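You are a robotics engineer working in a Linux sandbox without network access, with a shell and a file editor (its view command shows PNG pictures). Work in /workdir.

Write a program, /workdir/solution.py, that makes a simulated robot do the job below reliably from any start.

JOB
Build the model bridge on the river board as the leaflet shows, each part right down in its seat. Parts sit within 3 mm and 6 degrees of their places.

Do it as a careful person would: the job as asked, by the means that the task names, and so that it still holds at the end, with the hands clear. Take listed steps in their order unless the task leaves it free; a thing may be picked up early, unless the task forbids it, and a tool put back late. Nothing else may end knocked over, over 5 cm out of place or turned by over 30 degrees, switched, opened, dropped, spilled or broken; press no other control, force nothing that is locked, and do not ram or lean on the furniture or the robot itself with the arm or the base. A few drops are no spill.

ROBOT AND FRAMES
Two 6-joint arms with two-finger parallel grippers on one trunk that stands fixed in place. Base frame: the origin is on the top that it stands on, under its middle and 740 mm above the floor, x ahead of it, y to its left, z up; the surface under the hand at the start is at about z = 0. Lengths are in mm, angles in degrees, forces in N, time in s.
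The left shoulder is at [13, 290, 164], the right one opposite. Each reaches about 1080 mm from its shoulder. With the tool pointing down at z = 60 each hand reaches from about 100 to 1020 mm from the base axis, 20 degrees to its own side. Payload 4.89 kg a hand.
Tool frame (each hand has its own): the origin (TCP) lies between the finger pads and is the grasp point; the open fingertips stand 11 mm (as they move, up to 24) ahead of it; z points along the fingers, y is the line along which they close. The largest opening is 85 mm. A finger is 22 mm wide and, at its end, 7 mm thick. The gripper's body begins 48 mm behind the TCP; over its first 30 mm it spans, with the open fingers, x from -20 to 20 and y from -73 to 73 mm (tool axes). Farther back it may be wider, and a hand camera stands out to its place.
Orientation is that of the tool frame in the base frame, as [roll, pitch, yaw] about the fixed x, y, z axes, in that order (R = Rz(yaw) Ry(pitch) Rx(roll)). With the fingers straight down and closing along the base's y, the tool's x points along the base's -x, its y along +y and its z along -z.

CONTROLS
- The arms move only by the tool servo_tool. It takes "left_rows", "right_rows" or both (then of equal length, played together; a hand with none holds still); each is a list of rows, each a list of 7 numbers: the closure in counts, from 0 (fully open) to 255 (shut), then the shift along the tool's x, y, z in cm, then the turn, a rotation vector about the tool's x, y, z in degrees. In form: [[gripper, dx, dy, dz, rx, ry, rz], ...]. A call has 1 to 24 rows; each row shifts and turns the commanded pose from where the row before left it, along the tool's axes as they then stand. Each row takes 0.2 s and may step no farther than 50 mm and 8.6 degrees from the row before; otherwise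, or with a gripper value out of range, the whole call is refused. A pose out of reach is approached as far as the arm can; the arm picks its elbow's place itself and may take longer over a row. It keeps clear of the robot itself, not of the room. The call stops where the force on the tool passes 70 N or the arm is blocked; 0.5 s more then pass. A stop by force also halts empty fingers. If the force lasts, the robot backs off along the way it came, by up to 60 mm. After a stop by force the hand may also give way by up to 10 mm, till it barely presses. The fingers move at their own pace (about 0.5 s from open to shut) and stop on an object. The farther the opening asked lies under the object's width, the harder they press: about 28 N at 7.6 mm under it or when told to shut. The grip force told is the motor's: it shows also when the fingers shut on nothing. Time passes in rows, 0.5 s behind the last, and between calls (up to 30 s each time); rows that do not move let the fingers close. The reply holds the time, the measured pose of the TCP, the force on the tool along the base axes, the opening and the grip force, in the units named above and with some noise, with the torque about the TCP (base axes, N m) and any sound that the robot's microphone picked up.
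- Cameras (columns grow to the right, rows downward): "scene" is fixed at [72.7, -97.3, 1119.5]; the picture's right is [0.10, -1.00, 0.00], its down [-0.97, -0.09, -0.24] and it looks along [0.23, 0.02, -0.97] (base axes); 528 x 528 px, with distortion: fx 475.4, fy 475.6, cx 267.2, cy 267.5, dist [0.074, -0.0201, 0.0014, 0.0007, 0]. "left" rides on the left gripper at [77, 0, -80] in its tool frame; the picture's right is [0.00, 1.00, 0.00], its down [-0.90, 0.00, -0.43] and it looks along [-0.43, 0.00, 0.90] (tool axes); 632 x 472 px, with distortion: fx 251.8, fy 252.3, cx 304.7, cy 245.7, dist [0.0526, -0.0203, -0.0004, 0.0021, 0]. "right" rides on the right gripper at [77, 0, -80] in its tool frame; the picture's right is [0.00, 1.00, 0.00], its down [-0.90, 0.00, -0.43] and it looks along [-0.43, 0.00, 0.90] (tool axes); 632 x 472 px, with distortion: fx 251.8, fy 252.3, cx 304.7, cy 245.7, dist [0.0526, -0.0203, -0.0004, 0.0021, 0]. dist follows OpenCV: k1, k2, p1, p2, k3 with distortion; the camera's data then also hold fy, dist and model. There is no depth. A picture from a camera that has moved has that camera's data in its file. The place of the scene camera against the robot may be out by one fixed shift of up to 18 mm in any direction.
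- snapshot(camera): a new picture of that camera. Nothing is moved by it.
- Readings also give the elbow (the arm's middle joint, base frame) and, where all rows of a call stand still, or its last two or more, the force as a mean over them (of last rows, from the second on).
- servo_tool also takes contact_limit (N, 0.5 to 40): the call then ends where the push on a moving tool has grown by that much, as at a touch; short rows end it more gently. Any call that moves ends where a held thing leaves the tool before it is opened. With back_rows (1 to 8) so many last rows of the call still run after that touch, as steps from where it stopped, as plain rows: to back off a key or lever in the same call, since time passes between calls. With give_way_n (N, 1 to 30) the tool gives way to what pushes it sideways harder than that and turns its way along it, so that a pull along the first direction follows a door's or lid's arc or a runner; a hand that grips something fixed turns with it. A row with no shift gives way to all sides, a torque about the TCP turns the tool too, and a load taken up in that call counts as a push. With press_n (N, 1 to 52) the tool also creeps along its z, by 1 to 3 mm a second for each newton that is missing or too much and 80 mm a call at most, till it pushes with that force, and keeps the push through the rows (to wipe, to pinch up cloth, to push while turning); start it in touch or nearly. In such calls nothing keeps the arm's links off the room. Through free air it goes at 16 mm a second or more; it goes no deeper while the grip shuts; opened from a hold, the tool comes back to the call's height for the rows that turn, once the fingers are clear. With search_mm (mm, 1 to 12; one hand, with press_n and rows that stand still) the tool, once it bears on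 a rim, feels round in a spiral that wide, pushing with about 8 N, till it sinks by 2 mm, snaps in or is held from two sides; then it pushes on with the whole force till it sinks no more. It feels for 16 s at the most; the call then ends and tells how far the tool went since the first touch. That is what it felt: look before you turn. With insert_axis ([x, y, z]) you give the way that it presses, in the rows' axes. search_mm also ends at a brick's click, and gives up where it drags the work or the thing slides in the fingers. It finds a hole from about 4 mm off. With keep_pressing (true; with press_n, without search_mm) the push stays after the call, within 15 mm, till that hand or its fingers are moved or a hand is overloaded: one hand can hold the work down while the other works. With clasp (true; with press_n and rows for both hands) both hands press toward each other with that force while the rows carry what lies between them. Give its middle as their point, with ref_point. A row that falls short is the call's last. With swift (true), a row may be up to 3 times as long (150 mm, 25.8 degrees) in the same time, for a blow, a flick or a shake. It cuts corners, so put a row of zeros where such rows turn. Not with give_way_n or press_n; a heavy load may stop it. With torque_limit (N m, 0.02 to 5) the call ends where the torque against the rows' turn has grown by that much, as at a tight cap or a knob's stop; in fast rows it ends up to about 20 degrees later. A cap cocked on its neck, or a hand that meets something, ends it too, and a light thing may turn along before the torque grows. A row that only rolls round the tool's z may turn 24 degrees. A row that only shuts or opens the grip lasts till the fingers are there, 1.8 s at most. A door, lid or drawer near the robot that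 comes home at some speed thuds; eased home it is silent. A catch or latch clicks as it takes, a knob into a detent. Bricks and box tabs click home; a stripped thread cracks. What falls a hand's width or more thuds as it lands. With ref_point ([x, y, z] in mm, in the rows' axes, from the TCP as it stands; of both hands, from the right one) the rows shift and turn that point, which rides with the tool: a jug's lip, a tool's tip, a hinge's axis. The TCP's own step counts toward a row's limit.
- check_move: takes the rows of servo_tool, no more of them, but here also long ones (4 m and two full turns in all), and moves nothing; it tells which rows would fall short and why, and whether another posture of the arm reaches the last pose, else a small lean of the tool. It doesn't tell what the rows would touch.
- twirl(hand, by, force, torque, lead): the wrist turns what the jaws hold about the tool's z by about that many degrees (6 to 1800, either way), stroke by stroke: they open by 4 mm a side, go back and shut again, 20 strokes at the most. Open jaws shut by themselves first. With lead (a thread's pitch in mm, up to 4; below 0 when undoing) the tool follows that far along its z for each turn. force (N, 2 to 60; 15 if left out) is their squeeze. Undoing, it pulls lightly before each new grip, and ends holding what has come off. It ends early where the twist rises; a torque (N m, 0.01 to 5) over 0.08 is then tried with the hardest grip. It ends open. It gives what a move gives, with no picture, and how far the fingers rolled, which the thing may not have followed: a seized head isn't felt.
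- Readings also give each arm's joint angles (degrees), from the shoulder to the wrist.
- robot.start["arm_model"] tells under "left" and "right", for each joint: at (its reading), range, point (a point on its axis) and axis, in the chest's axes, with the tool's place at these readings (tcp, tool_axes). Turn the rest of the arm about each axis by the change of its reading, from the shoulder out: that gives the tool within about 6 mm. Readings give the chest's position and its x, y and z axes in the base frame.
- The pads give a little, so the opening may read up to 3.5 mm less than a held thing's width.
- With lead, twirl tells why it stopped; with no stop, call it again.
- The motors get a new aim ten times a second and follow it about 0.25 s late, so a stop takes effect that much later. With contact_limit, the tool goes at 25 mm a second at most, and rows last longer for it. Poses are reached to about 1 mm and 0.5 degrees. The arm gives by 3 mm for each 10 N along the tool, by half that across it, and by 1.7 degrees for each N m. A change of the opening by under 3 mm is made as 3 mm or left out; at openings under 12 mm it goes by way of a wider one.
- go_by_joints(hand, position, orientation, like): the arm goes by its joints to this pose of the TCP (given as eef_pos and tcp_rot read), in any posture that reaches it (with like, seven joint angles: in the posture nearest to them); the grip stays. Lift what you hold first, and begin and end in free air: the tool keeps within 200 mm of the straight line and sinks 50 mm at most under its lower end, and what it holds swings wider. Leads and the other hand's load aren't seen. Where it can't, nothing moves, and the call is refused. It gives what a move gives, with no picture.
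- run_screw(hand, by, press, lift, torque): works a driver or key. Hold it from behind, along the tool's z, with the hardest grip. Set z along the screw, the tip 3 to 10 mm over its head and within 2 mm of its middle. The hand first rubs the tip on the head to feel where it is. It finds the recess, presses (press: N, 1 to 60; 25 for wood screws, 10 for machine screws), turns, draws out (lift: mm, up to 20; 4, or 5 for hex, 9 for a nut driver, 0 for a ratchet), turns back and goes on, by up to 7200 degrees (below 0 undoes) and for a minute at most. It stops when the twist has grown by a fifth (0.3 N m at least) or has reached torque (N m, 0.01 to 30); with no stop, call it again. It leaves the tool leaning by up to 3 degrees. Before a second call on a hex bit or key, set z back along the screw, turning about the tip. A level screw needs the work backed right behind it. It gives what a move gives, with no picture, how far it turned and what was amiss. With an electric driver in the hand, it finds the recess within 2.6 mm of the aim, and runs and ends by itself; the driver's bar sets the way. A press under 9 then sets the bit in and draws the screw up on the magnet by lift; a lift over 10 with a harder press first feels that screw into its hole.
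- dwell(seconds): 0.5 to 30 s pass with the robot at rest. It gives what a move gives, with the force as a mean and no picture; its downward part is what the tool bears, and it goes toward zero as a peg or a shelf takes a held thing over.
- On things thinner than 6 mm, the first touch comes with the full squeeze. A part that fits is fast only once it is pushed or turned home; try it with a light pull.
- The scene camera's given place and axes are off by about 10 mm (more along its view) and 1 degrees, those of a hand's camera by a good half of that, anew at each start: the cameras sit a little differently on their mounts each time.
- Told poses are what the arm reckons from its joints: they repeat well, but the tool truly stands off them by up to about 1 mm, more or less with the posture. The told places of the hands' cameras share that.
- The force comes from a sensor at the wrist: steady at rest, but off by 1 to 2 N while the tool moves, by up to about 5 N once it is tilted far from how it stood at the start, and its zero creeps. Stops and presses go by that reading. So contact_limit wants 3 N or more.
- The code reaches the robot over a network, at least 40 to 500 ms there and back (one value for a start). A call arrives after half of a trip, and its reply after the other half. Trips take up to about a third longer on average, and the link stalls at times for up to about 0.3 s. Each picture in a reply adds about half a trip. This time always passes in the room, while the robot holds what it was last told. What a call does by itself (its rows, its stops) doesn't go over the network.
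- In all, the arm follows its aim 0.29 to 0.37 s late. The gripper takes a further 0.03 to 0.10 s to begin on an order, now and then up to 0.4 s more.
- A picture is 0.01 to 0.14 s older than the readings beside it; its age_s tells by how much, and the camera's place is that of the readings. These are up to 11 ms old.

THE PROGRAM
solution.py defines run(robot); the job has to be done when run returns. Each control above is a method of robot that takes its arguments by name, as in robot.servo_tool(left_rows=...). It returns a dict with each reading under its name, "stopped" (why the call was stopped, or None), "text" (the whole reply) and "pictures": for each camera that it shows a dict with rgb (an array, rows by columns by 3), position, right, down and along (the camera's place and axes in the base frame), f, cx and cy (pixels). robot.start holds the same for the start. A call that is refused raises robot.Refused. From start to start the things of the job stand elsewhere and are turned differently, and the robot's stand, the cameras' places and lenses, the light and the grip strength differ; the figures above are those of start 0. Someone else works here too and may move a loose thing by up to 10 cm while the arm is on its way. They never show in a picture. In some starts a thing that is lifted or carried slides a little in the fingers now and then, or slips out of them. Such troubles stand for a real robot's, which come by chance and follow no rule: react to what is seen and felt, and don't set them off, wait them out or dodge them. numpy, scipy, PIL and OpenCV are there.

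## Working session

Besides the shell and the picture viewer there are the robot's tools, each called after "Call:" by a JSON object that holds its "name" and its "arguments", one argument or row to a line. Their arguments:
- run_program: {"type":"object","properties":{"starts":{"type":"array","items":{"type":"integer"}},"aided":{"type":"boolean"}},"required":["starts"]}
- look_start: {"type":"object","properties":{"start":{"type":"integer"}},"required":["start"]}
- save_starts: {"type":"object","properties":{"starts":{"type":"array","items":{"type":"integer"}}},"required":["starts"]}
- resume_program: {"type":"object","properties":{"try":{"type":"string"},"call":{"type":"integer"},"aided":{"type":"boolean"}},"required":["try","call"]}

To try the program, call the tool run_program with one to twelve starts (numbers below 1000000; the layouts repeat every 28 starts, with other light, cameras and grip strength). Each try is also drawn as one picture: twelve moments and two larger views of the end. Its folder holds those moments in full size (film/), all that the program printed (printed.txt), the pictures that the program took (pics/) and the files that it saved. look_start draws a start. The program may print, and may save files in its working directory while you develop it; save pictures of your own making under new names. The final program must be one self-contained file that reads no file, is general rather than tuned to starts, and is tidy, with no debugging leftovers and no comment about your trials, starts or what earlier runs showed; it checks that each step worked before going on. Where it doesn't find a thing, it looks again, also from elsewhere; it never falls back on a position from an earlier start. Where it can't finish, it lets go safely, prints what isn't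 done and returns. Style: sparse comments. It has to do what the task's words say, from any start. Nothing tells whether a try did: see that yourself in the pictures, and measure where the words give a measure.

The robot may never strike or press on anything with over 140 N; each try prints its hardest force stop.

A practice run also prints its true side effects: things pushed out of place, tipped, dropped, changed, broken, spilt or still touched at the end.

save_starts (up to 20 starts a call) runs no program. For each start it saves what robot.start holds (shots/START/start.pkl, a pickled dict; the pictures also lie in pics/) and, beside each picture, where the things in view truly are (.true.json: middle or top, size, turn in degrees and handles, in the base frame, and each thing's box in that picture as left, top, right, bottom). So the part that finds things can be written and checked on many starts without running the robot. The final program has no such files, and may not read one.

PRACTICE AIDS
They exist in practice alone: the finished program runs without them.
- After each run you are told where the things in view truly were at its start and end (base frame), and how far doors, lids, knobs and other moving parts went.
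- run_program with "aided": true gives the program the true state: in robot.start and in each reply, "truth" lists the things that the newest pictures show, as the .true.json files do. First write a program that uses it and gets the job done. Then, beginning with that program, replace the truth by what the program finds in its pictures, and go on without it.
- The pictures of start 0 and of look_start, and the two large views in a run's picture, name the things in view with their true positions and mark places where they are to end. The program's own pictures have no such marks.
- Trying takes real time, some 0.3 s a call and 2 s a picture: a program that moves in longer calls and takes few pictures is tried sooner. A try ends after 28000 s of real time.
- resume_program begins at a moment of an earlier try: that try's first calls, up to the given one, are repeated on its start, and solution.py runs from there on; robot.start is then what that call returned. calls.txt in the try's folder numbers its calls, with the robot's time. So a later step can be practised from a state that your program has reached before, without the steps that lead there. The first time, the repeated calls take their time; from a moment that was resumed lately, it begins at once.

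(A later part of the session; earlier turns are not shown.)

View /workdir/v/a.png

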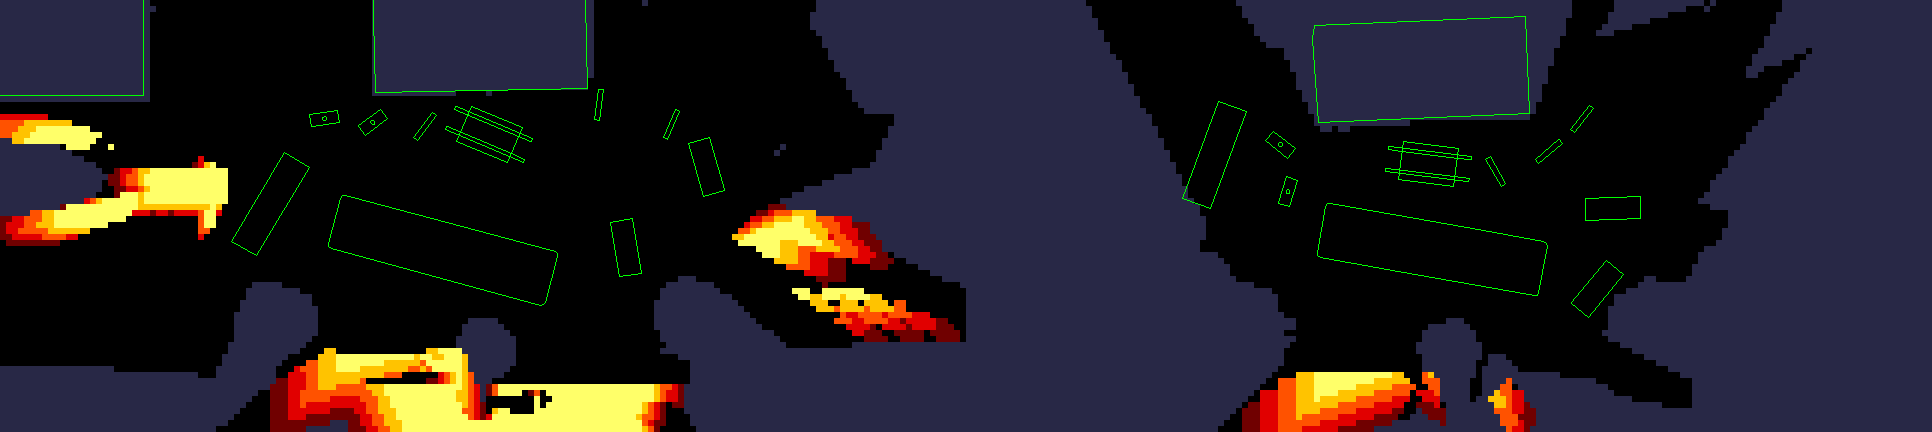

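```bash
cd /workdir && ls && wc -l src/*.py && cat src/a_geom.py src/b_arm.py src/c_kit.py
```

```text
an3.py
an4.py
an5.py
an_reach.py
an_reach2.py
col1.py
col2.py
dev.py
devtail.py
geo1.py
geo2.py
geo3.py
load.py
mk.py
mont.py
pics
replay.py
rp.py
runs
shots
solution.py
src
start0
t0.py
t1.py
t2.py
t3.py
t4.py
t5.py
t6.py
t7.py
t8.py
t9.py
t_mot.py
t_proto.py
t_reach.py
t_surv.py
v
vdev.py
x1.npy
  120 src/a_geom.py
  156 src/b_arm.py
  129 src/c_kit.py
  357 src/d_vision.py
  149 src/e_motion.py
   41 src/f_plan.py
  272 src/g_room.py
  277 src/h_job.py
 1501 total
"""Builds the model bridge: finds the parts with the hand cameras and seats them in the leaflet's order."""
import copy
import functools
import itertools

import cv2
import numpy as np
from scipy import ndimage
from scipy.optimize import least_squares
from scipy.spatial import ConvexHull
from scipy.spatial.transform import Rotation

HANDS = ("left", "right")
OTHER = {"left": "right", "right": "left"}
UP = np.array([0.0, 0.0, 1.0])
FINGERS_DOWN = np.diag([-1.0, 1.0, -1.0, 1.0])


# ---------------------------------------------------------------- poses

def pose(x=0.0, y=0.0, z=0.0, yaw=0.0, pitch=0.0, roll=0.0):
    T = np.eye(4)
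    T[:3, :3] = Rotation.from_euler("xyz", [roll, pitch, yaw], degrees=True).as_matrix()
    T[:3, 3] = x, y, z
    return T


def tool(x, y, z, yaw=0.0, tilt=0.0):
    """Fingers down, the camera behind the heading yaw; tilt leans the hand about its closing line."""
    return pose(x, y, z, yaw) @ FINGERS_DOWN @ pose(pitch=tilt)


def twist(v):
    """Pose from a shift (mm) and a rotation vector (degrees)."""
    T = np.eye(4)
    T[:3, :3] = cv2.Rodrigues(np.radians(np.asarray(v[3:6], float)))[0]
    T[:3, 3] = v[:3]
    return T


def untwist(T):
    return np.r_[T[:3, 3], Rotation.from_matrix(T[:3, :3]).as_rotvec(degrees=True)]


def inv(T):
    out = np.eye(4)
    out[:3, :3] = T[:3, :3].T
    out[:3, 3] = -T[:3, :3].T @ T[:3, 3]
    return out


def apply(T, points):
    return np.asarray(points) @ T[:3, :3].T + T[:3, 3]


def shifted(T, by):
    out = T.copy()
    out[:3, 3] += by
    return out


def raised(T, dz):
    return shifted(T, dz * UP)


def heading(T):
    return np.degrees(np.arctan2(T[1, 0], T[0, 0]))


def lean(T):
    return np.degrees(np.arccos(np.clip(T[2, 2], -1, 1)))


def wrap(angle, period=360.0):
    return (angle + period / 2) % period - period / 2


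def unit(v):
    return v / np.maximum(np.linalg.norm(v, axis=-1, keepdims=True), 1e-9)


def dot(a, b):
    return np.einsum("...i,...i->...", a, b)


def box_points(xs, ys, zs):
    return np.array(list(itertools.product(xs, ys, zs)), float)


class Solid:
    """Convex hull of some points, in one colour; a round one shows no creases."""

    def __init__(self, points, colour="any", round_=False):
        hull = ConvexHull(points)
        self.points = np.asarray(points, float)[hull.vertices]
        self.planes = np.unique(hull.equations.round(4) + 0.0, axis=0)
        self.colour, self.round = colour, round_

    def edges(self):
        on = np.abs(self.points @ self.planes[:, :3].T + self.planes[:, 3]) < 0.04
        return [(self.points[i], self.points[j]) for i, j in itertools.combinations(range(len(on)), 2)
                if (on[i] & on[j]).sum() >= 2]

    def moved(self, T):
        out = copy.copy(self)
        out.points = apply(T, self.points)
        normals = self.planes[:, :3] @ T[:3, :3].T
        out.planes = np.c_[normals, self.planes[:, 3] - normals @ T[:3, 3]]
        return out

    def distance(self, points):
        return (points @ self.planes[:, :3].T + self.planes[:, 3]).max(-1)

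    def meet(self, eye, rays):
        """How far along each ray from the eye the solid begins (inf: never), and at which face."""
        rate = rays @ self.planes[:, :3].T
        t = -(self.planes[:, :3] @ eye + self.planes[:, 3]) / np.where(np.abs(rate) < 1e-9, 1e-9, rate)
        entering = np.where(rate < -1e-9, t, -np.inf)
        near, far = entering.max(1), np.where(rate < -1e-9, np.inf, t).min(1)
        return np.where((near < far) & (far > 0), near, np.inf), entering.argmax(1)
# ---------------------------------------------------------------- the robot's own shape

SHOULDER = {"left": np.array([60.0, 420.0, 164.0]), "right": np.array([60.0, -420.0, 164.0])}
SIDE = {"left": -1.0, "right": 1.0}
UPPER, FOREARM, WRIST_OFFSET, WRIST_LINK, TOOL_LENGTH = 425.0, 392.0, 134.0, 100.0, 242.0
LINK_RADII = np.array([64, 60, 50, 55, 38, 40, 40, 40, 40, 24, 20], float)
LINK_PAIRS = [(i, j) for i in (0, 1, 2) for j in range(5, 11)] + [(4, j) for j in range(7, 11)]
MAST = (np.array([[0, 0, 0], [-105, 0, 110], [-5, 0, 110]], float),
        np.array([[0, 0, 20], [55, 0, 110], [-190, 0, 950]], float), np.array([52.0, 27.0, 22.0]))


def segment_gap(a0, a1, b0, b1):
    u, v, w = a1 - a0, b1 - b0, a0 - b0
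    a, b, c, d, e = dot(u, u) + 1e-9, dot(u, v), dot(v, v) + 1e-9, dot(u, w), dot(v, w)
    s = np.clip((b * e - c * d) / np.maximum(a * c - b * b, 1e-9), 0, 1)
    t = np.clip((b * s + e) / c, 0, 1)
    s = np.clip((b * t - d) / a, 0, 1)
    return np.linalg.norm(w + s[..., None] * u - t[..., None] * v, axis=-1)


class Posture:
    """Elbow-up inverse kinematics for a batch of tool poses, with the links as capsules."""

    def __init__(self, hand, poses):
        T = np.asarray(poses).reshape(-1, 4, 4)
        base, side = SHOULDER[hand], SIDE[hand]
        tx, ty, tz, tcp = (T[:, :3, i] for i in range(4))
        wrist = tcp - TOOL_LENGTH * tz
        d = wrist - base
        span = np.hypot(d[:, 0], d[:, 1])
        pan = np.arctan2(d[:, 1], d[:, 0]) - side * np.arcsin(np.clip(WRIST_OFFSET / span, 0, 1))
        out = np.c_[np.cos(pan), np.sin(pan), 0 * pan]
        left = np.cross(UP, out)
        aside = side * left
        link = unit(np.cross(tz, left))
        knuckle = wrist - WRIST_LINK * link - WRIST_OFFSET * aside
        r, h = dot(knuckle - base, out), knuckle[:, 2] - base[2]
        bend = np.arccos(np.clip((r * r + h * h - UPPER ** 2 - FOREARM ** 2) / (2 * UPPER * FOREARM), -1, 1))
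        lift = np.arctan2(r, h) - np.arctan2(FOREARM * np.sin(bend), UPPER + FOREARM * np.cos(bend))
        upper = np.sin(lift)[:, None] * out + np.cos(lift)[:, None] * UP
        elbow = base + UPPER * upper
        self.pan, self.lift, self.bend = np.degrees([pan, lift, bend])
        self.roll = np.degrees(np.arctan2(dot(np.cross(link, tx), tz), -dot(link, tx)))
        self.within = ((span > WRIST_OFFSET + 25) & (np.abs(self.pan) < 165) & (self.lift > -90) & (self.lift < 108)
                       & (self.bend > 9) & (self.bend < 162) & (np.abs(self.roll) < 171))
        ends = [(base * [1, 1, 0] + 0 * d, base + 20 * UP + 0 * d),
                (base + 38 * aside, base + 158 * aside),
                (base + 138 * aside, base + 138 * aside + 400 * upper),
                (elbow + 27 * aside, elbow + 147 * aside),
                (elbow + 7 * aside, knuckle + 7 * aside),
                (knuckle - 13 * aside, knuckle + 127 * aside),
                (wrist - 110 * link, wrist + 10 * link),
                (wrist - 20 * tz, wrist + 60 * tz),
                (wrist + 60 * tz, tcp - 85 * tz),
                (tcp - 35 * tz - 48 * ty, tcp - 35 * tz + 48 * ty),
                (tcp - 100 * tz + 40 * tx, tcp - 92 * tz + 82 * tx)]
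        self.a, self.b = (np.stack(e, 1) for e in zip(*ends))

    def gaps_to(self, a, b, radii):
        gaps = segment_gap(self.a[:, :, None], self.b[:, :, None], a, b) - LINK_RADII[:, None] - radii
        return gaps.min((1, 2))

    def slack(self):
        """For each pose, the room to spare before the arm would refuse it for its joints, itself or the mast."""
        i, j = np.array(LINK_PAIRS).T
        own = segment_gap(self.a[:, i], self.b[:, i], self.a[:, j], self.b[:, j]) - LINK_RADII[i] - LINK_RADII[j]
        own = (own - np.where(j == 10, 22, 38)).min(1)
        return np.where(self.within, np.minimum(own, self.gaps_to(*MAST) - 16), -99.0)

    def slack_to(self, other, index=0):
        return self.gaps_to(other.a[index], other.b[index], LINK_RADII).min() - 42


def fingertip(gap):
    return float(np.interp(gap, [0, 18, 32, 45, 65, 85], [24.1, 24.2, 23.4, 21.8, 17.4, 10.9]))


def gripper_pieces(gap):
    """Corner points of the two fingers, their linkages and the palm, in the tool frame."""
    tip, half, pieces = fingertip(gap), gap / 2, []
    for s in (1, -1):
        pieces.append(np.r_[box_points((-11, 11), (s * half, s * (half + 7)), (tip, tip - 38)),
                            box_points((-8, 8), (s * (half + 13),), (tip - 20, tip - 38))])
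        pieces.append(np.r_[box_points((-13.5, 13.5), (s * (half + 1), s * (half + 19)), (tip - 38, tip - 50)),
                            box_points((-13.5, 13.5), (s * (0.6 * half + 47),), (0.6 * tip - 55, 0.6 * tip - 72)),
                            box_points((-19.5, 19.5), (s * half, s * (half + 14)), (tip - 50,)),
                            box_points((-19.5, 19.5), (s * 6, s * 30), (-75, -82))])
    pieces.append(np.r_[box_points((-20, 20), (-36, 36), (-62, -140)), box_points((-37, 37), (-18, 18), (-64, -140))])
    return pieces


def surface_points(corners, step):
    points = []
    for a, b, c in corners[ConvexHull(corners).simplices]:
        n = int(max(np.linalg.norm(b - a), np.linalg.norm(c - a), np.linalg.norm(c - b)) / step * 1.5) + 1
        points += [a + (b - a) * i / n + (c - a) * j / n for i in range(n + 1) for j in range(n + 1 - i)]
    points = np.array(points)
    return np.r_[corners, points[np.unique(np.round(points / step), axis=0, return_index=True)[1]]]


@functools.cache
def hand_cloud(gap):
    pieces = gripper_pieces(gap) + [box_points((58, 98), (-24, 24), (-70, -112)), box_points((30, 70), (-12, 12), (-92, -125))]
    return np.vstack([surface_points(p, 4.0 if i in (0, 2) else 8.0) for i, p in enumerate(pieces)])


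def clearance(poses, cloud, solids):
    """Least distance between the cloud, carried through the poses, and the solids."""
    poses = np.asarray(poses).reshape(-1, 4, 4)
    points = (cloud @ poses[:, :3, :3].transpose(0, 2, 1) + poses[:, None, :3, 3])
    low, high, least = points.min(1), points.max(1), 40.0
    for solid in solids:
        near = ((low < solid.points.max(0) + least) & (high > solid.points.min(0) - least)).all(1)
        if near.any():
            least = min(least, solid.distance(points[near].reshape(-1, 3)).min())
    return least


def link_clearance(posture, solids):
    t = np.linspace(0, 1, 9)[:, None, None, None]
    points = posture.a[:, 3:9] * (1 - t) + posture.b[:, 3:9] * t
    return min([(points[..., 2] - LINK_RADII[3:9]).min()] + [(s.distance(points) - LINK_RADII[3:9]).min() for s in solids])


def between(A, B, step=30.0, turn=8.0):
    """Poses on the straight way from A (left out) to B."""
    spin = untwist(inv(A) @ B)[3:]
    shift = B[:3, 3] - A[:3, 3]
    n = max(1, int(np.ceil(max(np.linalg.norm(shift) / step, np.linalg.norm(spin) / turn))))
    return [shifted(A @ twist(np.r_[0, 0, 0, spin * i / n]), shift * i / n) for i in range(1, n + 1)]


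def sweep(hand, A, B, arc):
    """Poses from A (left out) to B, straight or round the shoulder, turning the way that the wrist allows."""
    ends = Posture(hand, [A, B])
    yaws, swings = [], []
    for T, guess in zip((A, B), ends.pan + ends.roll):
        axis = np.cross(-UP, T[:3, 2])
        swing = unit(axis) * np.degrees(np.arccos(np.clip(-T[2, 2], -1, 1)))
        yaw = guess + wrap(heading(twist(np.r_[0, 0, 0, -swing]) @ T @ FINGERS_DOWN) - guess)
        yaws.append(yaw)
        swings.append(pose(yaw=-yaw)[:3, :3] @ swing)
    t = np.linspace(0, 1, 60)[:, None]
    path = A[:3, 3] * (1 - t) + B[:3, 3] * t
    if arc:
        a, b = (complex(*(T[:2, 3] - SHOULDER[hand][:2])) for T in (A, B))
        z = (abs(a) * (1 - t) + abs(b) * t) * np.exp(1j * (np.angle(a) * (1 - t) + np.angle(b) * t))
        path[:, :2] = SHOULDER[hand][:2] + np.c_[z.real, z.imag]
    length = np.linalg.norm(np.diff(path, axis=0), axis=1).sum()
    turn = np.hypot(yaws[1] - yaws[0], np.linalg.norm(swings[1] - swings[0]))
    poses = []
    for s in np.linspace(0, 1, int(max(length / 44, turn / 8)) + 2)[1:]:
        place = [np.interp(s, t[:, 0], path[:, k]) for k in range(3)]
        swing = twist(np.r_[0, 0, 0, swings[0] * (1 - s) + swings[1] * s])
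        poses.append(pose(*place, yaws[0] * (1 - s) + yaws[1] * s) @ swing @ FINGERS_DOWN)
    return poses
# ---------------------------------------------------------------- the kit

def block(xs, ys, zs, colour):
    return Solid(box_points(xs, ys, zs), colour)


def plate(outline, half, colour):
    """An outline in the x-z plane, with a thickness along y."""
    return Solid([(x, y, z) for x, z in outline for y in (-half, half)], colour)


def patch(xs, ys, z, colour, layer=1):
    """Colour printed on a level face."""
    return block(xs, ys, (z - 0.3, z + 0.02 * layer), colour)


def disc(radius, z, sides=12):
    angles = np.arange(sides) * 2 * np.pi / sides
    return np.c_[radius * np.cos(angles), radius * np.sin(angles), np.full(sides, z)]


class Shape:
    """A kind of thing: its solids as seen, its bodies as bumped into, and samples along its edges."""

    def __init__(self, name, solids, bodies=None, period=180, samples=None):
        self.name, self.solids, self.period, self.members = name, solids, period, [(self, np.eye(4))]
        self.hull = Solid(np.vstack([s.points for s in solids]))
        self.bodies = bodies or [self.hull]
        self.size = np.ptp(self.hull.points, axis=0)
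        self.middle = (self.hull.points.max(0) + self.hull.points.min(0)) / 2
        self.points, self.tangents, self.weights = samples or edge_samples(solids, np.clip(self.size.max() / 45, 1.5, 6.0))

    def cloud(self):
        return np.vstack([surface_points(s.points, 6.0) for s in self.bodies])


def moved(solids, T):
    return [s.moved(T) for s in solids]


def joined(name, members, period=360):
    """One shape out of several (shape, pose) pairs."""
    samples = zip(*((apply(T, s.points), s.tangents @ T[:3, :3].T, s.weights) for s, T in members))
    shape = Shape(name, [b for s, T in members for b in moved(s.solids, T)], [b for s, T in members for b in moved(s.bodies, T)],
                  period, [np.concatenate(column) for column in samples])
    shape.members = members
    return shape


def edge_samples(solids, step):
    """Points, directions and weights along the edges; of two that run close together the upper, later one counts."""
    samples, taken = [], np.zeros((0, 2, 3))
    for solid in (s for s in reversed(solids) if s.colour != "any"):
        for a, b in sorted(solid.edges(), key=lambda ends: -ends[0][2] - ends[1][2]):
            length = np.linalg.norm(b - a)
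            if length > 2.2:
                n, inset = max(3, int(length / step)), min(1.5 / length, 0.3)
                points = a + (b - a) * np.linspace(inset, 1 - inset, n)[:, None]
                beside = taken[np.abs(unit(taken[:, 1] - taken[:, 0]) @ (b - a)) > 0.99 * length]
                gaps = segment_gap(points[:, None], points[:, None], beside[:, 0], beside[:, 1])
                samples += [(p, (b - a) / length, (6 / n) ** 0.5) for p in points[(gaps > 1.15).all(1)]]
                taken = np.r_[taken, [(a, b)]]
    return map(np.array, zip(*samples))


def board_shape():
    outline = [(sx * x, sy * y) for x, y in ((225, 47), (222.7, 52.7), (217, 55)) for sx in (1, -1) for sy in (1, -1)]
    solids = [Solid([(x, y, z) for x, y in outline for z in zs], colour)
              for zs, colour in (((0, 19.9), "wood"), ((19.7, 20), "green"))]
    solids.append(patch((-55, 55), (-55.01, 55.01), 20, "blue"))
    for s in (1, -1):
        solids += [patch((s * 54, s * 71), (-55.02, 55.02), 20, "any", 2),
                   patch((s * 75.7, s * 100.3), (-28.3, 28.3), 20, "wood"),
                   patch((s * 104.6, s * 215.2), (-22.3, 22.3), 20, "wood")]
    return Shape("board", solids)


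def pier_shape():
    body = Solid(np.r_[box_points((-11.95, 11.95), (-27.9, 27.9), (1, 33.9)), box_points((-11, 11), (-27, 27), (0,))], "stone")
    peg = Solid(np.r_[disc(4, 33.8), disc(4, 42.5), disc(2.2, 46)], "wood", True)
    return Shape("pier", [body, peg], [body, peg])


def deck_shape():
    solids = [block((-103, 103), (-29, 29), (0, 13.9), "wood"), patch((-103.01, 103.01), (-29.01, 29.01), 14, "road", 0)]
    solids += [patch((-84.3, 84.3), (y - 3.3, y + 3.3), 14, "wood") for y in (-22, 22)]
    solids += [patch((x - 7, x + 7), (-1.2, 1.2), 14, "white") for x in range(-56, 57, 28)]
    return Shape("deck", solids)


def truss_shape():
    pieces = [[(-82.8, 0), (82.8, 0), (84, 1.2), (84, 14), (82.1, 18), (-82.1, 18), (-84, 14), (-84, 1.2)],
              [(-64.2, 55), (64.2, 55), (58.9, 66), (-58.9, 66)]]
    for s in (1, -1):
        pieces += [[(s * x, z) for x, z in outline] for outline in (
            [(84, 14), (58.9, 66), (49.5, 66), (74.5, 14)],
            [(5.3, 65), (5.3, 70.5), (6.8, 72), (35.2, 72), (36.7, 70.5), (36.7, 65)],
            [(47.3, 65), (47.3, 70.5), (48.8, 72), (56, 72), (59.38, 65)])]
    solids = [plate(outline, 3, "red") for outline in pieces]
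    return Shape("truss", solids + [plate([(-73, 18), (73, 18), (55, 55), (-55, 55)], 2.9, "any")])


def beam_shape():
    pieces = [[(-31, 7), (31, 7), (31, 20), (-31, 20)],
              [(-17.2, 0), (17.2, 0), (18.7, 1.5), (18.7, 8), (-18.7, 8), (-18.7, 1.5)]]
    pieces += [[(s * x, z) for x, z in ((26.8, 0), (31, 0), (31, 8), (25.3, 8), (25.3, 1.5))] for s in (1, -1)]
    return Shape("beam", [plate(outline, 5, "yellow").moved(pose(yaw=90)) for outline in pieces])


def ramp_shape():
    slope = pose(z=28, pitch=-np.degrees(np.arctan2(40, 110)))
    solids = [plate([(-55, 0), (55, 0), (55, 48), (-55, 8)], 22, "wood"), patch((-57.5, 57.5), (-21, 21), 0, "road").moved(slope)]
    solids += [patch((x - 7, x + 7), (-1.2, 1.2), 0, "white", 2).moved(slope) for x in (-42, -14, 14, 42)]
    return Shape("ramp", solids, period=360)


BOARD, PIER, DECK, TRUSS, BEAM, RAMP = board_shape(), pier_shape(), deck_shape(), truss_shape(), beam_shape(), ramp_shape()
HOLDER = Shape("holder", [block((-55, 55), (-38, 38), (0, 26), "wood")])
RACK = joined("rack", [(HOLDER, pose()), (TRUSS, pose(0, 22, 12)), (TRUSS, pose(0, -22, 12))], 180)
LEAFLET = Shape("leaflet", [plate([(-96, 0), (-94, 0), (58, 264), (56, 265)], 210, "paper"), block((-94, 96), (-210, 210), (0, 1), "paper")],
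                [plate([(-98, 0), (97, 0), (70, 267), (54, 267)], 212, "any")], 360)

# The leaflet's steps: the part, the depth of its fit, and its seats in the board's frame.
STEPS = [(PIER, 6, [pose(x, 0, 14) for x in (88, -88)]),
         (DECK, 12, [pose(0, 0, 48)]),
         (TRUSS, 9, [pose(0, y, 53) for y in (22, -22)]),
         (BEAM, 13, [pose(x, 0, 112) for x in (0, 42, -42)]),
         (RAMP, 6, [pose(160, 0, 14, 180), pose(-160, 0, 14)])]
```

```bash
cd /workdir && cat src/e_motion.py src/f_plan.py
```

```text
# ---------------------------------------------------------------- moving

class Setback(Exception):
    """A step did not work out. place: where to look for what has gone missing."""

    def __init__(self, text, place=None):
        super().__init__(text)
        self.place = place


class Load:
    """A part in a hand: its shape, its pose in the tool's frame and its width between the pads."""

    def __init__(self, shape, T, width):
        self.shape, self.T, self.width = shape, T, width


def rest_poses(hand):
    poses = []
    for angle, span, z in itertools.product((10, -15, 35, -40, 60, 90, 120), (400, 300), (380, 500)):
        a = -SIDE[hand] * angle
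        poses.append(tool(*(SHOULDER[hand] + apply(pose(yaw=a), [span, 0, 0]))[:2], z, a))
    return [T for T, slack in zip(poses, Posture(hand, poses).slack()) if slack > 10]


class Arms:
    """Plays paths on the arms and keeps track of the commanded poses."""

    def __init__(self, robot, room):
        self.robot, self.reading, self.room = robot, robot.start, room
        self.aim = {h: self.measured(h) for h in HANDS}
        self.doubt = dict.fromkeys(HANDS, 0.3)
        self.opening, self.load = dict.fromkeys(HANDS, 85), dict.fromkeys(HANDS)
        self.rests = {h: rest_poses(h) for h in HANDS}
        self.rest_postures = {h: Posture(h, self.rests[h]) for h in HANDS}

    def measured(self, hand):
        return pose(*self.reading[hand + "_eef_pos"], *self.reading[hand + "_tcp_rot"][::-1])

    def gap(self, hand):
        return self.reading[hand + "_finger_gap"]

    def force(self, hand):
        return np.array(self.reading.get(hand + "_mean force") or self.reading[hand + "_wrist_force"], float)

    def cloud(self, hand):
        load = self.load[hand]
        if load:
            return np.r_[hand_cloud(load.width)[::4], apply(load.T, load.shape.cloud[::3]), apply(load.T, load.shape.hull.points)]
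        return hand_cloud(self.opening[hand])[::4]

    def rows(self, hand, poses):
        steps = [untwist(inv(a) @ b) * [0.1, 0.1, 0.1, 1, 1, 1] for a, b in zip([self.aim[hand]] + poses, poses)]
        return [[255 - 3 * self.opening[hand], *map(float, step)] for step in steps]

    def play(self, hand, poses=(), still=0, **options):
        """Runs through the poses; tells whether a touch ended the move."""
        path = [T for a, b in itertools.pairwise([self.aim[hand], *poses]) for T in between(a, b, 49, 8.5)]
        poses = path + [path[-1] if path else self.aim[hand]] * still
        for i in range(0, len(poses), 24):
            chunk, start, load = poses[i:i + 24], self.aim[hand], self.load[hand]
            self.reading = self.robot.servo_tool(**{hand + "_rows": self.rows(hand, chunk)}, **options)
            stop, end, reached = self.reading["stopped"] or "", chunk[-1], self.measured(hand)
            touched = "as much as was asked" in stop
            if touched:
                way = unit(end[:3, 3] - start[:3, 3])
                self.aim[hand] = shifted(end, way * (way @ (reached - end)[:3, 3]))
            elif "press_n" in options:
                self.aim[hand], self.doubt[hand] = raised(reached, -0.36 * self.force(hand)[2]), 4.0
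            elif stop or np.abs(untwist(inv(end) @ reached)).max() > 8:
                self.aim[hand], self.doubt[hand], stop = reached, 4.0, stop or "it fell short"
            else:
                self.aim[hand] = end
            if load and ("left the tool" in stop or self.gap(hand) < load.width - 4):
                self.load[hand] = None
                raise Setback(f"the {load.shape.name} slipped out of the {hand} hand", reached[:3, 3])
            if touched:
                return True
            if stop:
                raise Setback(f"the {hand} hand was stopped: {stop}")
        if path and still and not options:
            # Resting poses scatter about the commanded one, so their running mean tells where that lies.
            gain = self.doubt[hand] / (self.doubt[hand] + 1)
            self.aim[hand] = self.aim[hand] @ twist(gain * untwist(inv(self.aim[hand]) @ self.measured(hand)))
            self.doubt[hand] = gain + 0.05
        return False

    def line(self, hand, goal, step=30.0, still=0, **options):
        return self.play(hand, between(self.aim[hand], goal, step), still, **options)

    def press(self, hand, force, poses=(), still=4):
        self.play(hand, poses, still, press_n=force, insert_axis=[float(v) for v in -self.aim[hand][2, :3]])

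    def set_fingers(self, hand, opening):
        self.opening[hand] = opening
        if opening:
            self.load[hand] = None
        self.play(hand, still=2)

    def reachable(self, hand, poses):
        spaced = [poses[i] for i in np.unique(np.linspace(0, len(poses) - 1, 25).round().astype(int)[1:])]
        try:
            return "fall short" not in self.robot.check_move(**{hand + "_rows": self.rows(hand, spaced)})["text"]
        except self.robot.Refused:
            return False

    def routes(self, hand, start, goal):
        """Ways that rise, cross over and come down again, clear of the room and of the arm itself. Loads stay low."""
        solids, cloud, here = self.room.obstacles(), self.cloud(hand), Posture(hand, start)
        low = [apply(T, cloud)[:, 2].min() for T in (start, goal)]
        slack, link_room = min(0.0, here.slack()[0] - 1), min(15.0, link_clearance(here, solids) - 5)
        margin = min(12.0, clearance(raised(start, max(0.0, 120 - low[0])), cloud, solids) - 5, clearance(goal, cloud, solids) - 1)
        levels = [24, 42, 66, 98] * bool(self.load[hand]) + [120, 160, 220, 300]
        for level, detour, arc in itertools.product(levels, (None, 400, 520, 330), (False, True)):
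            if detour and level < 120:
                continue
            A, B = (raised(T, max(0.0, level - z)) for T, z in zip((start, goal), low))
            stops = [A, B]
            if detour:
                half = sweep(hand, A, B, True)
                middle = half[(len(half) - 1) // 2].copy()
                middle[:2, 3] = SHOULDER[hand][:2] + detour * unit(middle[:2, 3] - SHOULDER[hand][:2])
                stops.insert(1, middle)
            across = [T for a, b in itertools.pairwise(stops) for T in sweep(hand, a, b, arc)]
            path = (between(start, A, 30) + [A] if A[2, 3] > start[2, 3] + 1 else []) + across
            path += [B] + between(B, goal, 35) if B[2, 3] > goal[2, 3] else []
            posture = Posture(hand, path)
            if posture.slack().min() < slack or np.abs(np.diff(posture.roll)).max(initial=0) > 90:
                continue
            dense = [T for a, b in itertools.pairwise([A] + across) for T in between(a, b, 16, 6)]
            if clearance(dense, cloud, solids + [self.room.clutter] * (level < 120)) > margin:
                if link_clearance(posture, solids) > link_room:
                    yield path

    def make_way(self, hand, posture):
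        """Takes this arm to a resting pose that is clear of the other arm's coming postures."""
        rests = [T for i, T in enumerate(self.rests[hand]) if posture.slack_to(self.rest_postures[hand], i) > 0]
        return any(self.travel(hand, T, polite=True) for T in rests[:6])

    def travel(self, hand, goal, then=(), polite=False):
        """Goes to the goal through free air; the poses in then, which are to follow, have to be open as well."""
        other, then = OTHER[hand], list(then)
        for path in itertools.islice(self.routes(hand, self.aim[hand], goal), 12):
            posture = Posture(hand, path + then)
            if posture.slack_to(Posture(other, self.aim[other])) > 0 or not polite and self.make_way(other, posture):
                if self.reachable(hand, path + then):
                    self.play(hand, path, still=2)
                    return True
        return False
# ---------------------------------------------------------------- choosing grips

# For each shape: heading of the hand, width, height of the fingertips, places along the pads, cost.
HOLDS = {PIER: [(90, 24, 12, (0,), 0), (0, 56, 12, (0,), 2)],
         DECK: [(0, 58, 2.5, (0, 20, -20, 40, -40), 0)],
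         TRUSS: [(0, 6, 44, (0, 21, -21, 40, -40), 0)],
         BEAM: [(90, 10, 4, (0,), 0)],
         RAMP: [(0, 44, 11.5, (14, 26, 38), 0)]}


class Grip:
    """A way to hold a shape: the tool's pose in the shape's frame, and the width between the pads."""

    def __init__(self, T, width, cost):
        self.T, self.width, self.cost = T, width, cost


@functools.cache
def grips(shape):
    found = []
    for yaw, width, low, places, cost in HOLDS[shape]:
        for place, flip, tilt in itertools.product(places, (0, 180), (0, 10, -10, 20, -20, 30, -30, 40, -40)):
            z = low + 10 * np.cos(np.radians(tilt)) + 11 * abs(np.sin(np.radians(tilt)))
            T = pose(yaw=yaw) @ tool(place, 0, z, flip, tilt) @ pose(z=10 - fingertip(width))
            if clearance(T, hand_cloud(width + 6), shape.bodies) > 2:
                found.append(Grip(T, width, cost + (tilt / 14) ** 2 + (abs(place - places[0]) / 18) ** 1.5))
    return found


def stances(hand, poses, rise=60.0):
    """For each pose, whether the arm can stand there and come down to it."""
    poses = np.array(poses)
    slack = [Posture(hand, poses + np.outer([0, 0, dz, 0], [0, 0, 0, 1])).slack() for dz in (-2.0, rise / 2, rise, 110.0)]
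    return np.min(slack, 0)


def descent_room(hand, T, gap, solids):
    poses = [raised(T, dz) for dz in (0, 10, 25, 45, 70)]
    if link_clearance(Posture(hand, poses[:1]), solids) < 16:
        return -99.0
    return clearance(poses, hand_cloud(gap), solids)
```

```bash
cd /workdir && cat src/g_room.py
```

```text
# ---------------------------------------------------------------- knowing the room

CELLS = box_points(np.arange(-160, 681, 40), np.arange(-960, 961, 40), (0,))
SIGHT = 520.0


class Thing:
    """What stands and moves as one: a loose part, the holder with its trusses, the board with what is built."""

    def __init__(self, shape, T, level=0.0, merit=1.0):
        self.shape, self.T, self.level, self.merit = shape, T, level, merit

    def upright(self):
        return pose(*self.T[:2, 3], self.level, heading(self.T))

    def without(self, index):
        rest = [member for i, member in enumerate(self.shape.members) if i != index]
        return [Thing(joined(self.shape.name, rest), self.T, self.level)] if rest else []


class Clutter:
    """Coloured things that are no part of the kit, carved out of space by the views in which bare table shows."""
    STEP = np.array([12.0, 12.0, 24.0])
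    points = np.array([[-160.0, -960.0, 4.0], [700.0, 960.0, 148.0]])

    def __init__(self):
        self.voxels = np.stack(np.meshgrid(*map(np.arange, self.points[0], self.points[1] + 1, self.STEP), indexing="ij"), -1)
        self.suspect, self.empty = np.zeros((2, *self.voxels.shape[:3]), bool)
        self.empty[..., -2:] = True
        self.gaps = np.full(self.empty.shape, 99.0)

    def carve(self, view, unexplained, screened):
        foreign = ((np.linalg.norm(view.chroma, axis=2) > 0.17) & (view.light > -1.2) & unexplained).astype(np.uint8)
        foreign = cv2.dilate(cv2.morphologyEx(foreign, cv2.MORPH_OPEN, np.ones((5, 5))), np.ones((9, 9)))
        uv, depth = view.project(self.voxels)
        seen = (depth > 50) & (depth < 600) & (sample(view.free * ~screened, uv) > 0.99)
        hit = sample(foreign, uv) > 0
        self.suspect |= seen & hit
        self.empty |= seen & ~hit
        filled = self.suspect & ~self.empty
        filled &= ndimage.binary_dilation(ndimage.binary_opening(filled[..., 0], np.ones((2, 2))), iterations=5)[..., None]
        self.gaps = ndimage.distance_transform_edt(~filled, self.STEP) - 8 if filled.any() else self.gaps * 0 + 99

    def distance(self, points):
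        return ndimage.map_coordinates(self.gaps, ((points - self.points[0]) / self.STEP).T, order=1, mode="nearest")


def bodies(things):
    return [body for thing in things for body in moved(thing.shape.bodies, thing.T)]


def solids(things):
    return [solid for thing in things for solid in moved(thing.shape.solids, thing.T)]


def outline(view, things):
    mask = np.zeros(view.free.shape, np.uint8)
    for body in bodies(things):
        view.cover(mask, body.points, 1)
    return cv2.dilate(mask, np.ones((7, 7))) > 0


def convincing(fit):
    """Edges and colours have to agree; glare may wash the colours out, and then the edges must be the clearer."""
    return fit is not None and fit.seen > 0.6 and (fit.support > 0.46 and fit.colour > 0.4
                                                  or fit.support > 0.64 and fit.colour > 0.1 and fit.count > 80)


def rough_board_fit(view, guess, least):
    """The board's pose as a camera sees it that may sit well off its told place."""
    fit = Fit([view], BOARD, guess, (10, 10, 10, 1, 1, 3), search=(12, 12, 0, 0, 0, 2))
    fit = Fit([view], BOARD, fit.T, (10, 10, 10, 1, 1, 3), search=(4, 4, 14, 0, 0, 0))
    fit = Fit([view], BOARD, fit.T, (20, 20, 20, 3, 3, 3), search=(4, 4, 4, 0, 0, 0))
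    return fit if fit.support > 0.6 and fit.count > least else None


def lookouts(hand, camera):
    """High poses of a hand, and which cells of the table each of them shows."""
    poses = np.array([tool(x, -SIDE[hand] * y, 325, yaw, tilt) for x, y, yaw, tilt in itertools.product(
        (0, 130, 260, 390), range(0, 781, 130), range(-120, 181, 60), (0, 20))])
    poses = poses[Posture(hand, poses).slack() > 10]
    posture, shown = Posture(hand, poses), []
    for T, a, b in zip(poses @ camera, posture.a, posture.b):
        x, y, z = apply(inv(T), CELLS).T
        seen = (np.abs(x) < 1.05 * z) & (y > -0.85 * z) & (y < np.maximum(0.15 * z, np.abs(x) - 0.3 * z))
        seen &= np.sqrt(x * x + y * y + z * z) < SIGHT
        gaps = segment_gap(T[:3, 3], CELLS[seen, None], np.r_[a[:5], MAST[0]], np.r_[b[:5], MAST[1]])
        seen[seen] = (gaps > np.r_[LINK_RADII[:5], MAST[2]] + 20).all(1)
        shown.append(seen)
    return poses, np.array(shown, np.float32)


class Room:
    """Looks round with the hand cameras and keeps track of what stands where."""

    def __init__(self, robot):
        self.robot, self.arms = robot, Arms(robot, self)
        self.told = {h: inv(self.arms.measured(h)) @ told_place(robot.start["pictures"][h]) for h in HANDS}
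        self.mounts, self.greys = {h: np.eye(4) for h in HANDS}, {h: (0.12, 0.16) for h in HANDS}
        self.site, self.things, self.sightings, self.recent = None, [], [], []
        self.looks, self.clutter = np.zeros(len(CELLS)), Clutter()
        self.lookouts = {h: lookouts(h, self.told[h]) for h in HANDS}

    def everything(self):
        return self.things + [self.site] * (self.site is not None)

    def bounds(self):
        """The wall behind the leaflet; until that is found, all the space where it might stand."""
        x, y = self.site.T[:2, 3] if self.site else (0.0, np.inf)
        backs = [t.T[0, 3] + 115 for t in self.things if t.shape is LEAFLET and abs(t.T[1, 3] - y) < 350]
        wall = [block((min(backs, default=max(570, x + 330)), 2000), (-2000, 2000), (0, 2000), "any")]
        return wall + [block((max(350, x + 130), 2000), (-2000, 2000), (0, 270), "any")] * (not backs)

    def obstacles(self):
        return bodies(self.everything()) + self.bounds()

    def others(self, thing):
        return [t for t in self.everything() if t is not thing]

    def parts(self, shape):
        return [(t, i, t.T @ T) for t in self.things for i, (member, T) in enumerate(t.shape.members) if member is shape]

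    def look(self, hand):
        picture = self.robot.snapshot(camera=hand)["pictures"][hand]
        T, links = self.arms.measured(hand), list(zip(*MAST))
        for h in HANDS:
            posture = Posture(h, self.arms.measured(h))
            links += list(zip(posture.a[0], posture.b[0], LINK_RADII))[:5 if h == hand else None]
        gripper = [Solid(apply(T, piece)) for piece in gripper_pieces(self.arms.gap(hand))]
        view = View(picture, T @ self.told[hand], self.mounts[hand], self.greys[hand], gripper, links)
        view.hand, view.tool = hand, T
        REC.view(view)  # dev
        return view

    def survey_look(self, hand):
        view = self.look(hand)
        self.greys[hand] = view.grey
        self.recent = self.recent[-13:] + [view]
        uv, depth = view.project(CELLS)
        rays = CELLS - view.T[:3, 3]
        clear = cast(view.T[:3, 3], rays, bodies(t for t in self.everything() if t.shape.size[2] > 60))[0] > 0.97
        inside = sample(cv2.erode(view.free, np.ones((41, 41)), borderValue=0), uv) > 0.99
        self.looks += inside & clear & (depth > 0) & (np.linalg.norm(rays, axis=1) < SIGHT)
        return view

    def look_further(self, focus, width, hands=HANDS):
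        """Takes a picture from where most can be seen of what has been seen least."""
        want = np.exp(-(np.linalg.norm(CELLS[:, :2] - focus[:2], axis=1) / width) ** 2) * 0.3 ** self.looks
        want[CELLS[:, 0] > self.bounds()[0].points[:, 0].min()] = 0
        options = []
        for hand in hands:
            poses, shown = self.lookouts[hand]
            way = np.linalg.norm(poses[:, :3] - self.arms.aim[hand][:3], axis=1) @ [100, 100, 0, 1]
            options += [(cells @ want / (1 + d / 1500), hand, T, cells) for d, T, cells in zip(way, poses, shown)]
        obstacles = self.obstacles()
        options = (o for o in sorted(options, key=lambda o: -o[0]) if descent_room(o[1], o[2], 85, obstacles) > 20)
        for _, hand, T, cells in itertools.islice(options, 12):
            if self.arms.travel(hand, T):
                self.looks += 0.5 * cells
                trace("lookout", hand, T[:3, 3], heading(T) + 180)  # dev
                return self.survey_look(hand)
        raise Setback("there is no way to a place to look from")

    def sight_board(self, view):
        """Adds a view of the bare board to those that tell how the cameras sit."""
        fit = self.site and rough_board_fit(view, self.site.T, 130)
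        if not fit:
            seeds = template(BOARD).seeds(view, view.free > 0, 0.0)[:3]
            fits = (rough_board_fit(view, T, 190) for seed in seeds for T in template(BOARD).guesses([view], seed, 0.0))
            fit = next(filter(None, fits), None)
            if not fit:
                trace("no board")  # dev
                return False
            self.sightings, self.site = [], Thing(BOARD, fit.T)
        self.sightings.append((view.hand, view.told, inv(view.T) @ fit.T, fit.covariance))
        mounts, self.site.T = calibrate(self.sightings, self.site.upright())
        self.mounts.update(mounts)
        for v in self.recent:
            v.T = v.told @ self.mounts[v.hand]
        trace("board", view.hand, fit.count, fit.support, self.site.T[:2, 3], heading(self.site.T), untwist(mounts[view.hand]))  # dev
        return True

    def sighted(self, hand):
        return sum(sighting[0] == hand for sighting in self.sightings)

    def study_board(self, hand):
        """Looks at the board from several heights and sides."""
        good = 0
        for z, yaw in ((280, 0), (200, 90), (135, 0), (135, -60), (200, -90), (160, 45), (240, -45)):
            board, obstacles = self.site.T, self.obstacles()
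            facing = wrap(heading(board) + 90, 180) + SIDE[hand] * yaw
            for turn, along, tilt in itertools.product((0, 25, -25), (0, 70, -70, 140, -140), (0, 15)):
                back = (z + 80) * np.tan(np.radians(10 + tilt)) - 77
                T = pose(*apply(board, [along, 0, z]), facing + turn) @ tool(-back, 0, 0, 0, tilt)
                if Posture(hand, T).slack()[0] > 8 and descent_room(hand, T, 85, obstacles) > 20 and self.arms.travel(hand, T):
                    good += self.sight_board(self.survey_look(hand))
                    break
            if good == 4:
                return

    def find_leaflets(self, view):
        for seed in template(LEAFLET).seeds(view, self.unexplained(view), 0.0)[:3]:
            if not any(t.shape is LEAFLET and np.linalg.norm(seed[:2] - t.T[:2, 3]) < 230 for t in self.things):
                views = [v for v in self.recent if sample(v.free, v.project(seed[None])[0])[0] > 0.5][-5:] or [view]
                fit = template(LEAFLET).find(views, seed, yaws=np.arange(-15, 16, 5.0))
                if fit and fit.support > 0.45 and fit.colour > 0.3:
                    trace("leaflet", fit.T[:2, 3], fit.support, fit.colour, fit.seen)  # dev
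                    self.things.append(Thing(LEAFLET, fit.T))

    def unexplained(self, view):
        return ~outline(view, self.everything()) & (view.free > 0)

    def carve(self, view):
        self.clutter.carve(view, self.unexplained(view), outline(view, [t for t in self.things if t.shape is LEAFLET]))

    def in_plain_sight(self, view, thing):
        points = apply(thing.T, (thing.shape.hull.points + thing.shape.middle) / 2)
        uv, depth = view.project(points)
        rays = points - view.T[:3, 3]
        hidden = cast(view.T[:3, 3], rays, bodies(self.others(thing)))[0] < 1
        return ((sample(view.free, uv) > 0.5) & (depth > 30) & ~hidden).mean() > 0.7 and np.linalg.norm(rays[0]) < SIGHT

    def confirm(self, view, thing):
        """Measures a thing's place anew; tells whether it is still about there."""
        shape, around = thing.shape, solids(t for t in self.others(thing) if t.shape is not LEAFLET)
        fit = Fit([view], shape, thing.upright(), (5, 5, 0.7, 0.25, 0.25, 4), around, (4, 4, 0, 0, 0, min(5, 500 / shape.size.max())))
        fit.colour, fit.seen = template(shape).agreement([view], fit.T)
        if not convincing(fit):
            trace("doubt", shape.name, fit.support, fit.colour, fit.seen, fit.count)  # dev
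            fit = template(shape).find([view], thing.T[:3, 3], thing.level)
        if convincing(fit):
            trace("confirm", shape.name, fit.support, fit.colour, fit.seen, fit.count, untwist(inv(thing.T) @ fit.T))  # dev
            thing.T, thing.merit = fit.T, fit.support + fit.colour
        return convincing(fit)

    def digest(self, view, shapes):
        """Drops the things that a view shows to be gone, and adds those of these shapes that are new in it."""
        for thing in list(self.things):
            if thing.shape is not LEAFLET and self.in_plain_sight(view, thing):
                colour = template(thing.shape).agreement([view], thing.T)[0]
                if colour < 0.3 and not self.confirm(view, thing) and colour < 0.15:
                    trace("gone", thing.shape.name, thing.T[:2, 3], colour)  # dev
                    self.things.remove(thing)
        for shape in shapes:
            for seed in template(shape).seeds(view, self.unexplained(view), 0.0):
                fit = template(shape).find([view], seed)
                if convincing(fit) and clearance(fit.T, shape.cloud, self.obstacles()) > -3:
                    trace("found", shape.name, fit.T[:2, 3], heading(fit.T), fit.support, fit.colour, fit.seen)  # dev
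                    self.things.append(Thing(shape, fit.T, 0.0, fit.support + fit.colour))

    def explore(self):
        for hand in HANDS:
            self.arms.line(hand, raised(self.arms.aim[hand], max(0.0, 325 - self.arms.aim[hand][2, 3])), still=2)
        for _ in range(12):
            if self.sight_board(self.look_further(self.site.T[:3, 3] if self.site else np.array([220.0, 0.0]), 500)):
                break
        else:
            raise Setback("the river board was not found")
        for _ in range(4):
            self.find_leaflets(self.recent[-1])
            if len(self.bounds()) == 1:
                break
            self.look_further(self.site.T[:3, 3] + [280, 0, 0], 200)
        for hand in HANDS:
            self.study_board(hand)
        self.things = []
        for view in self.recent:
            self.find_leaflets(view)
        for view in self.recent:
            self.digest(view, (RACK, DECK, RAMP, BEAM, PIER))
        for view in self.recent:
            self.carve(view)
```

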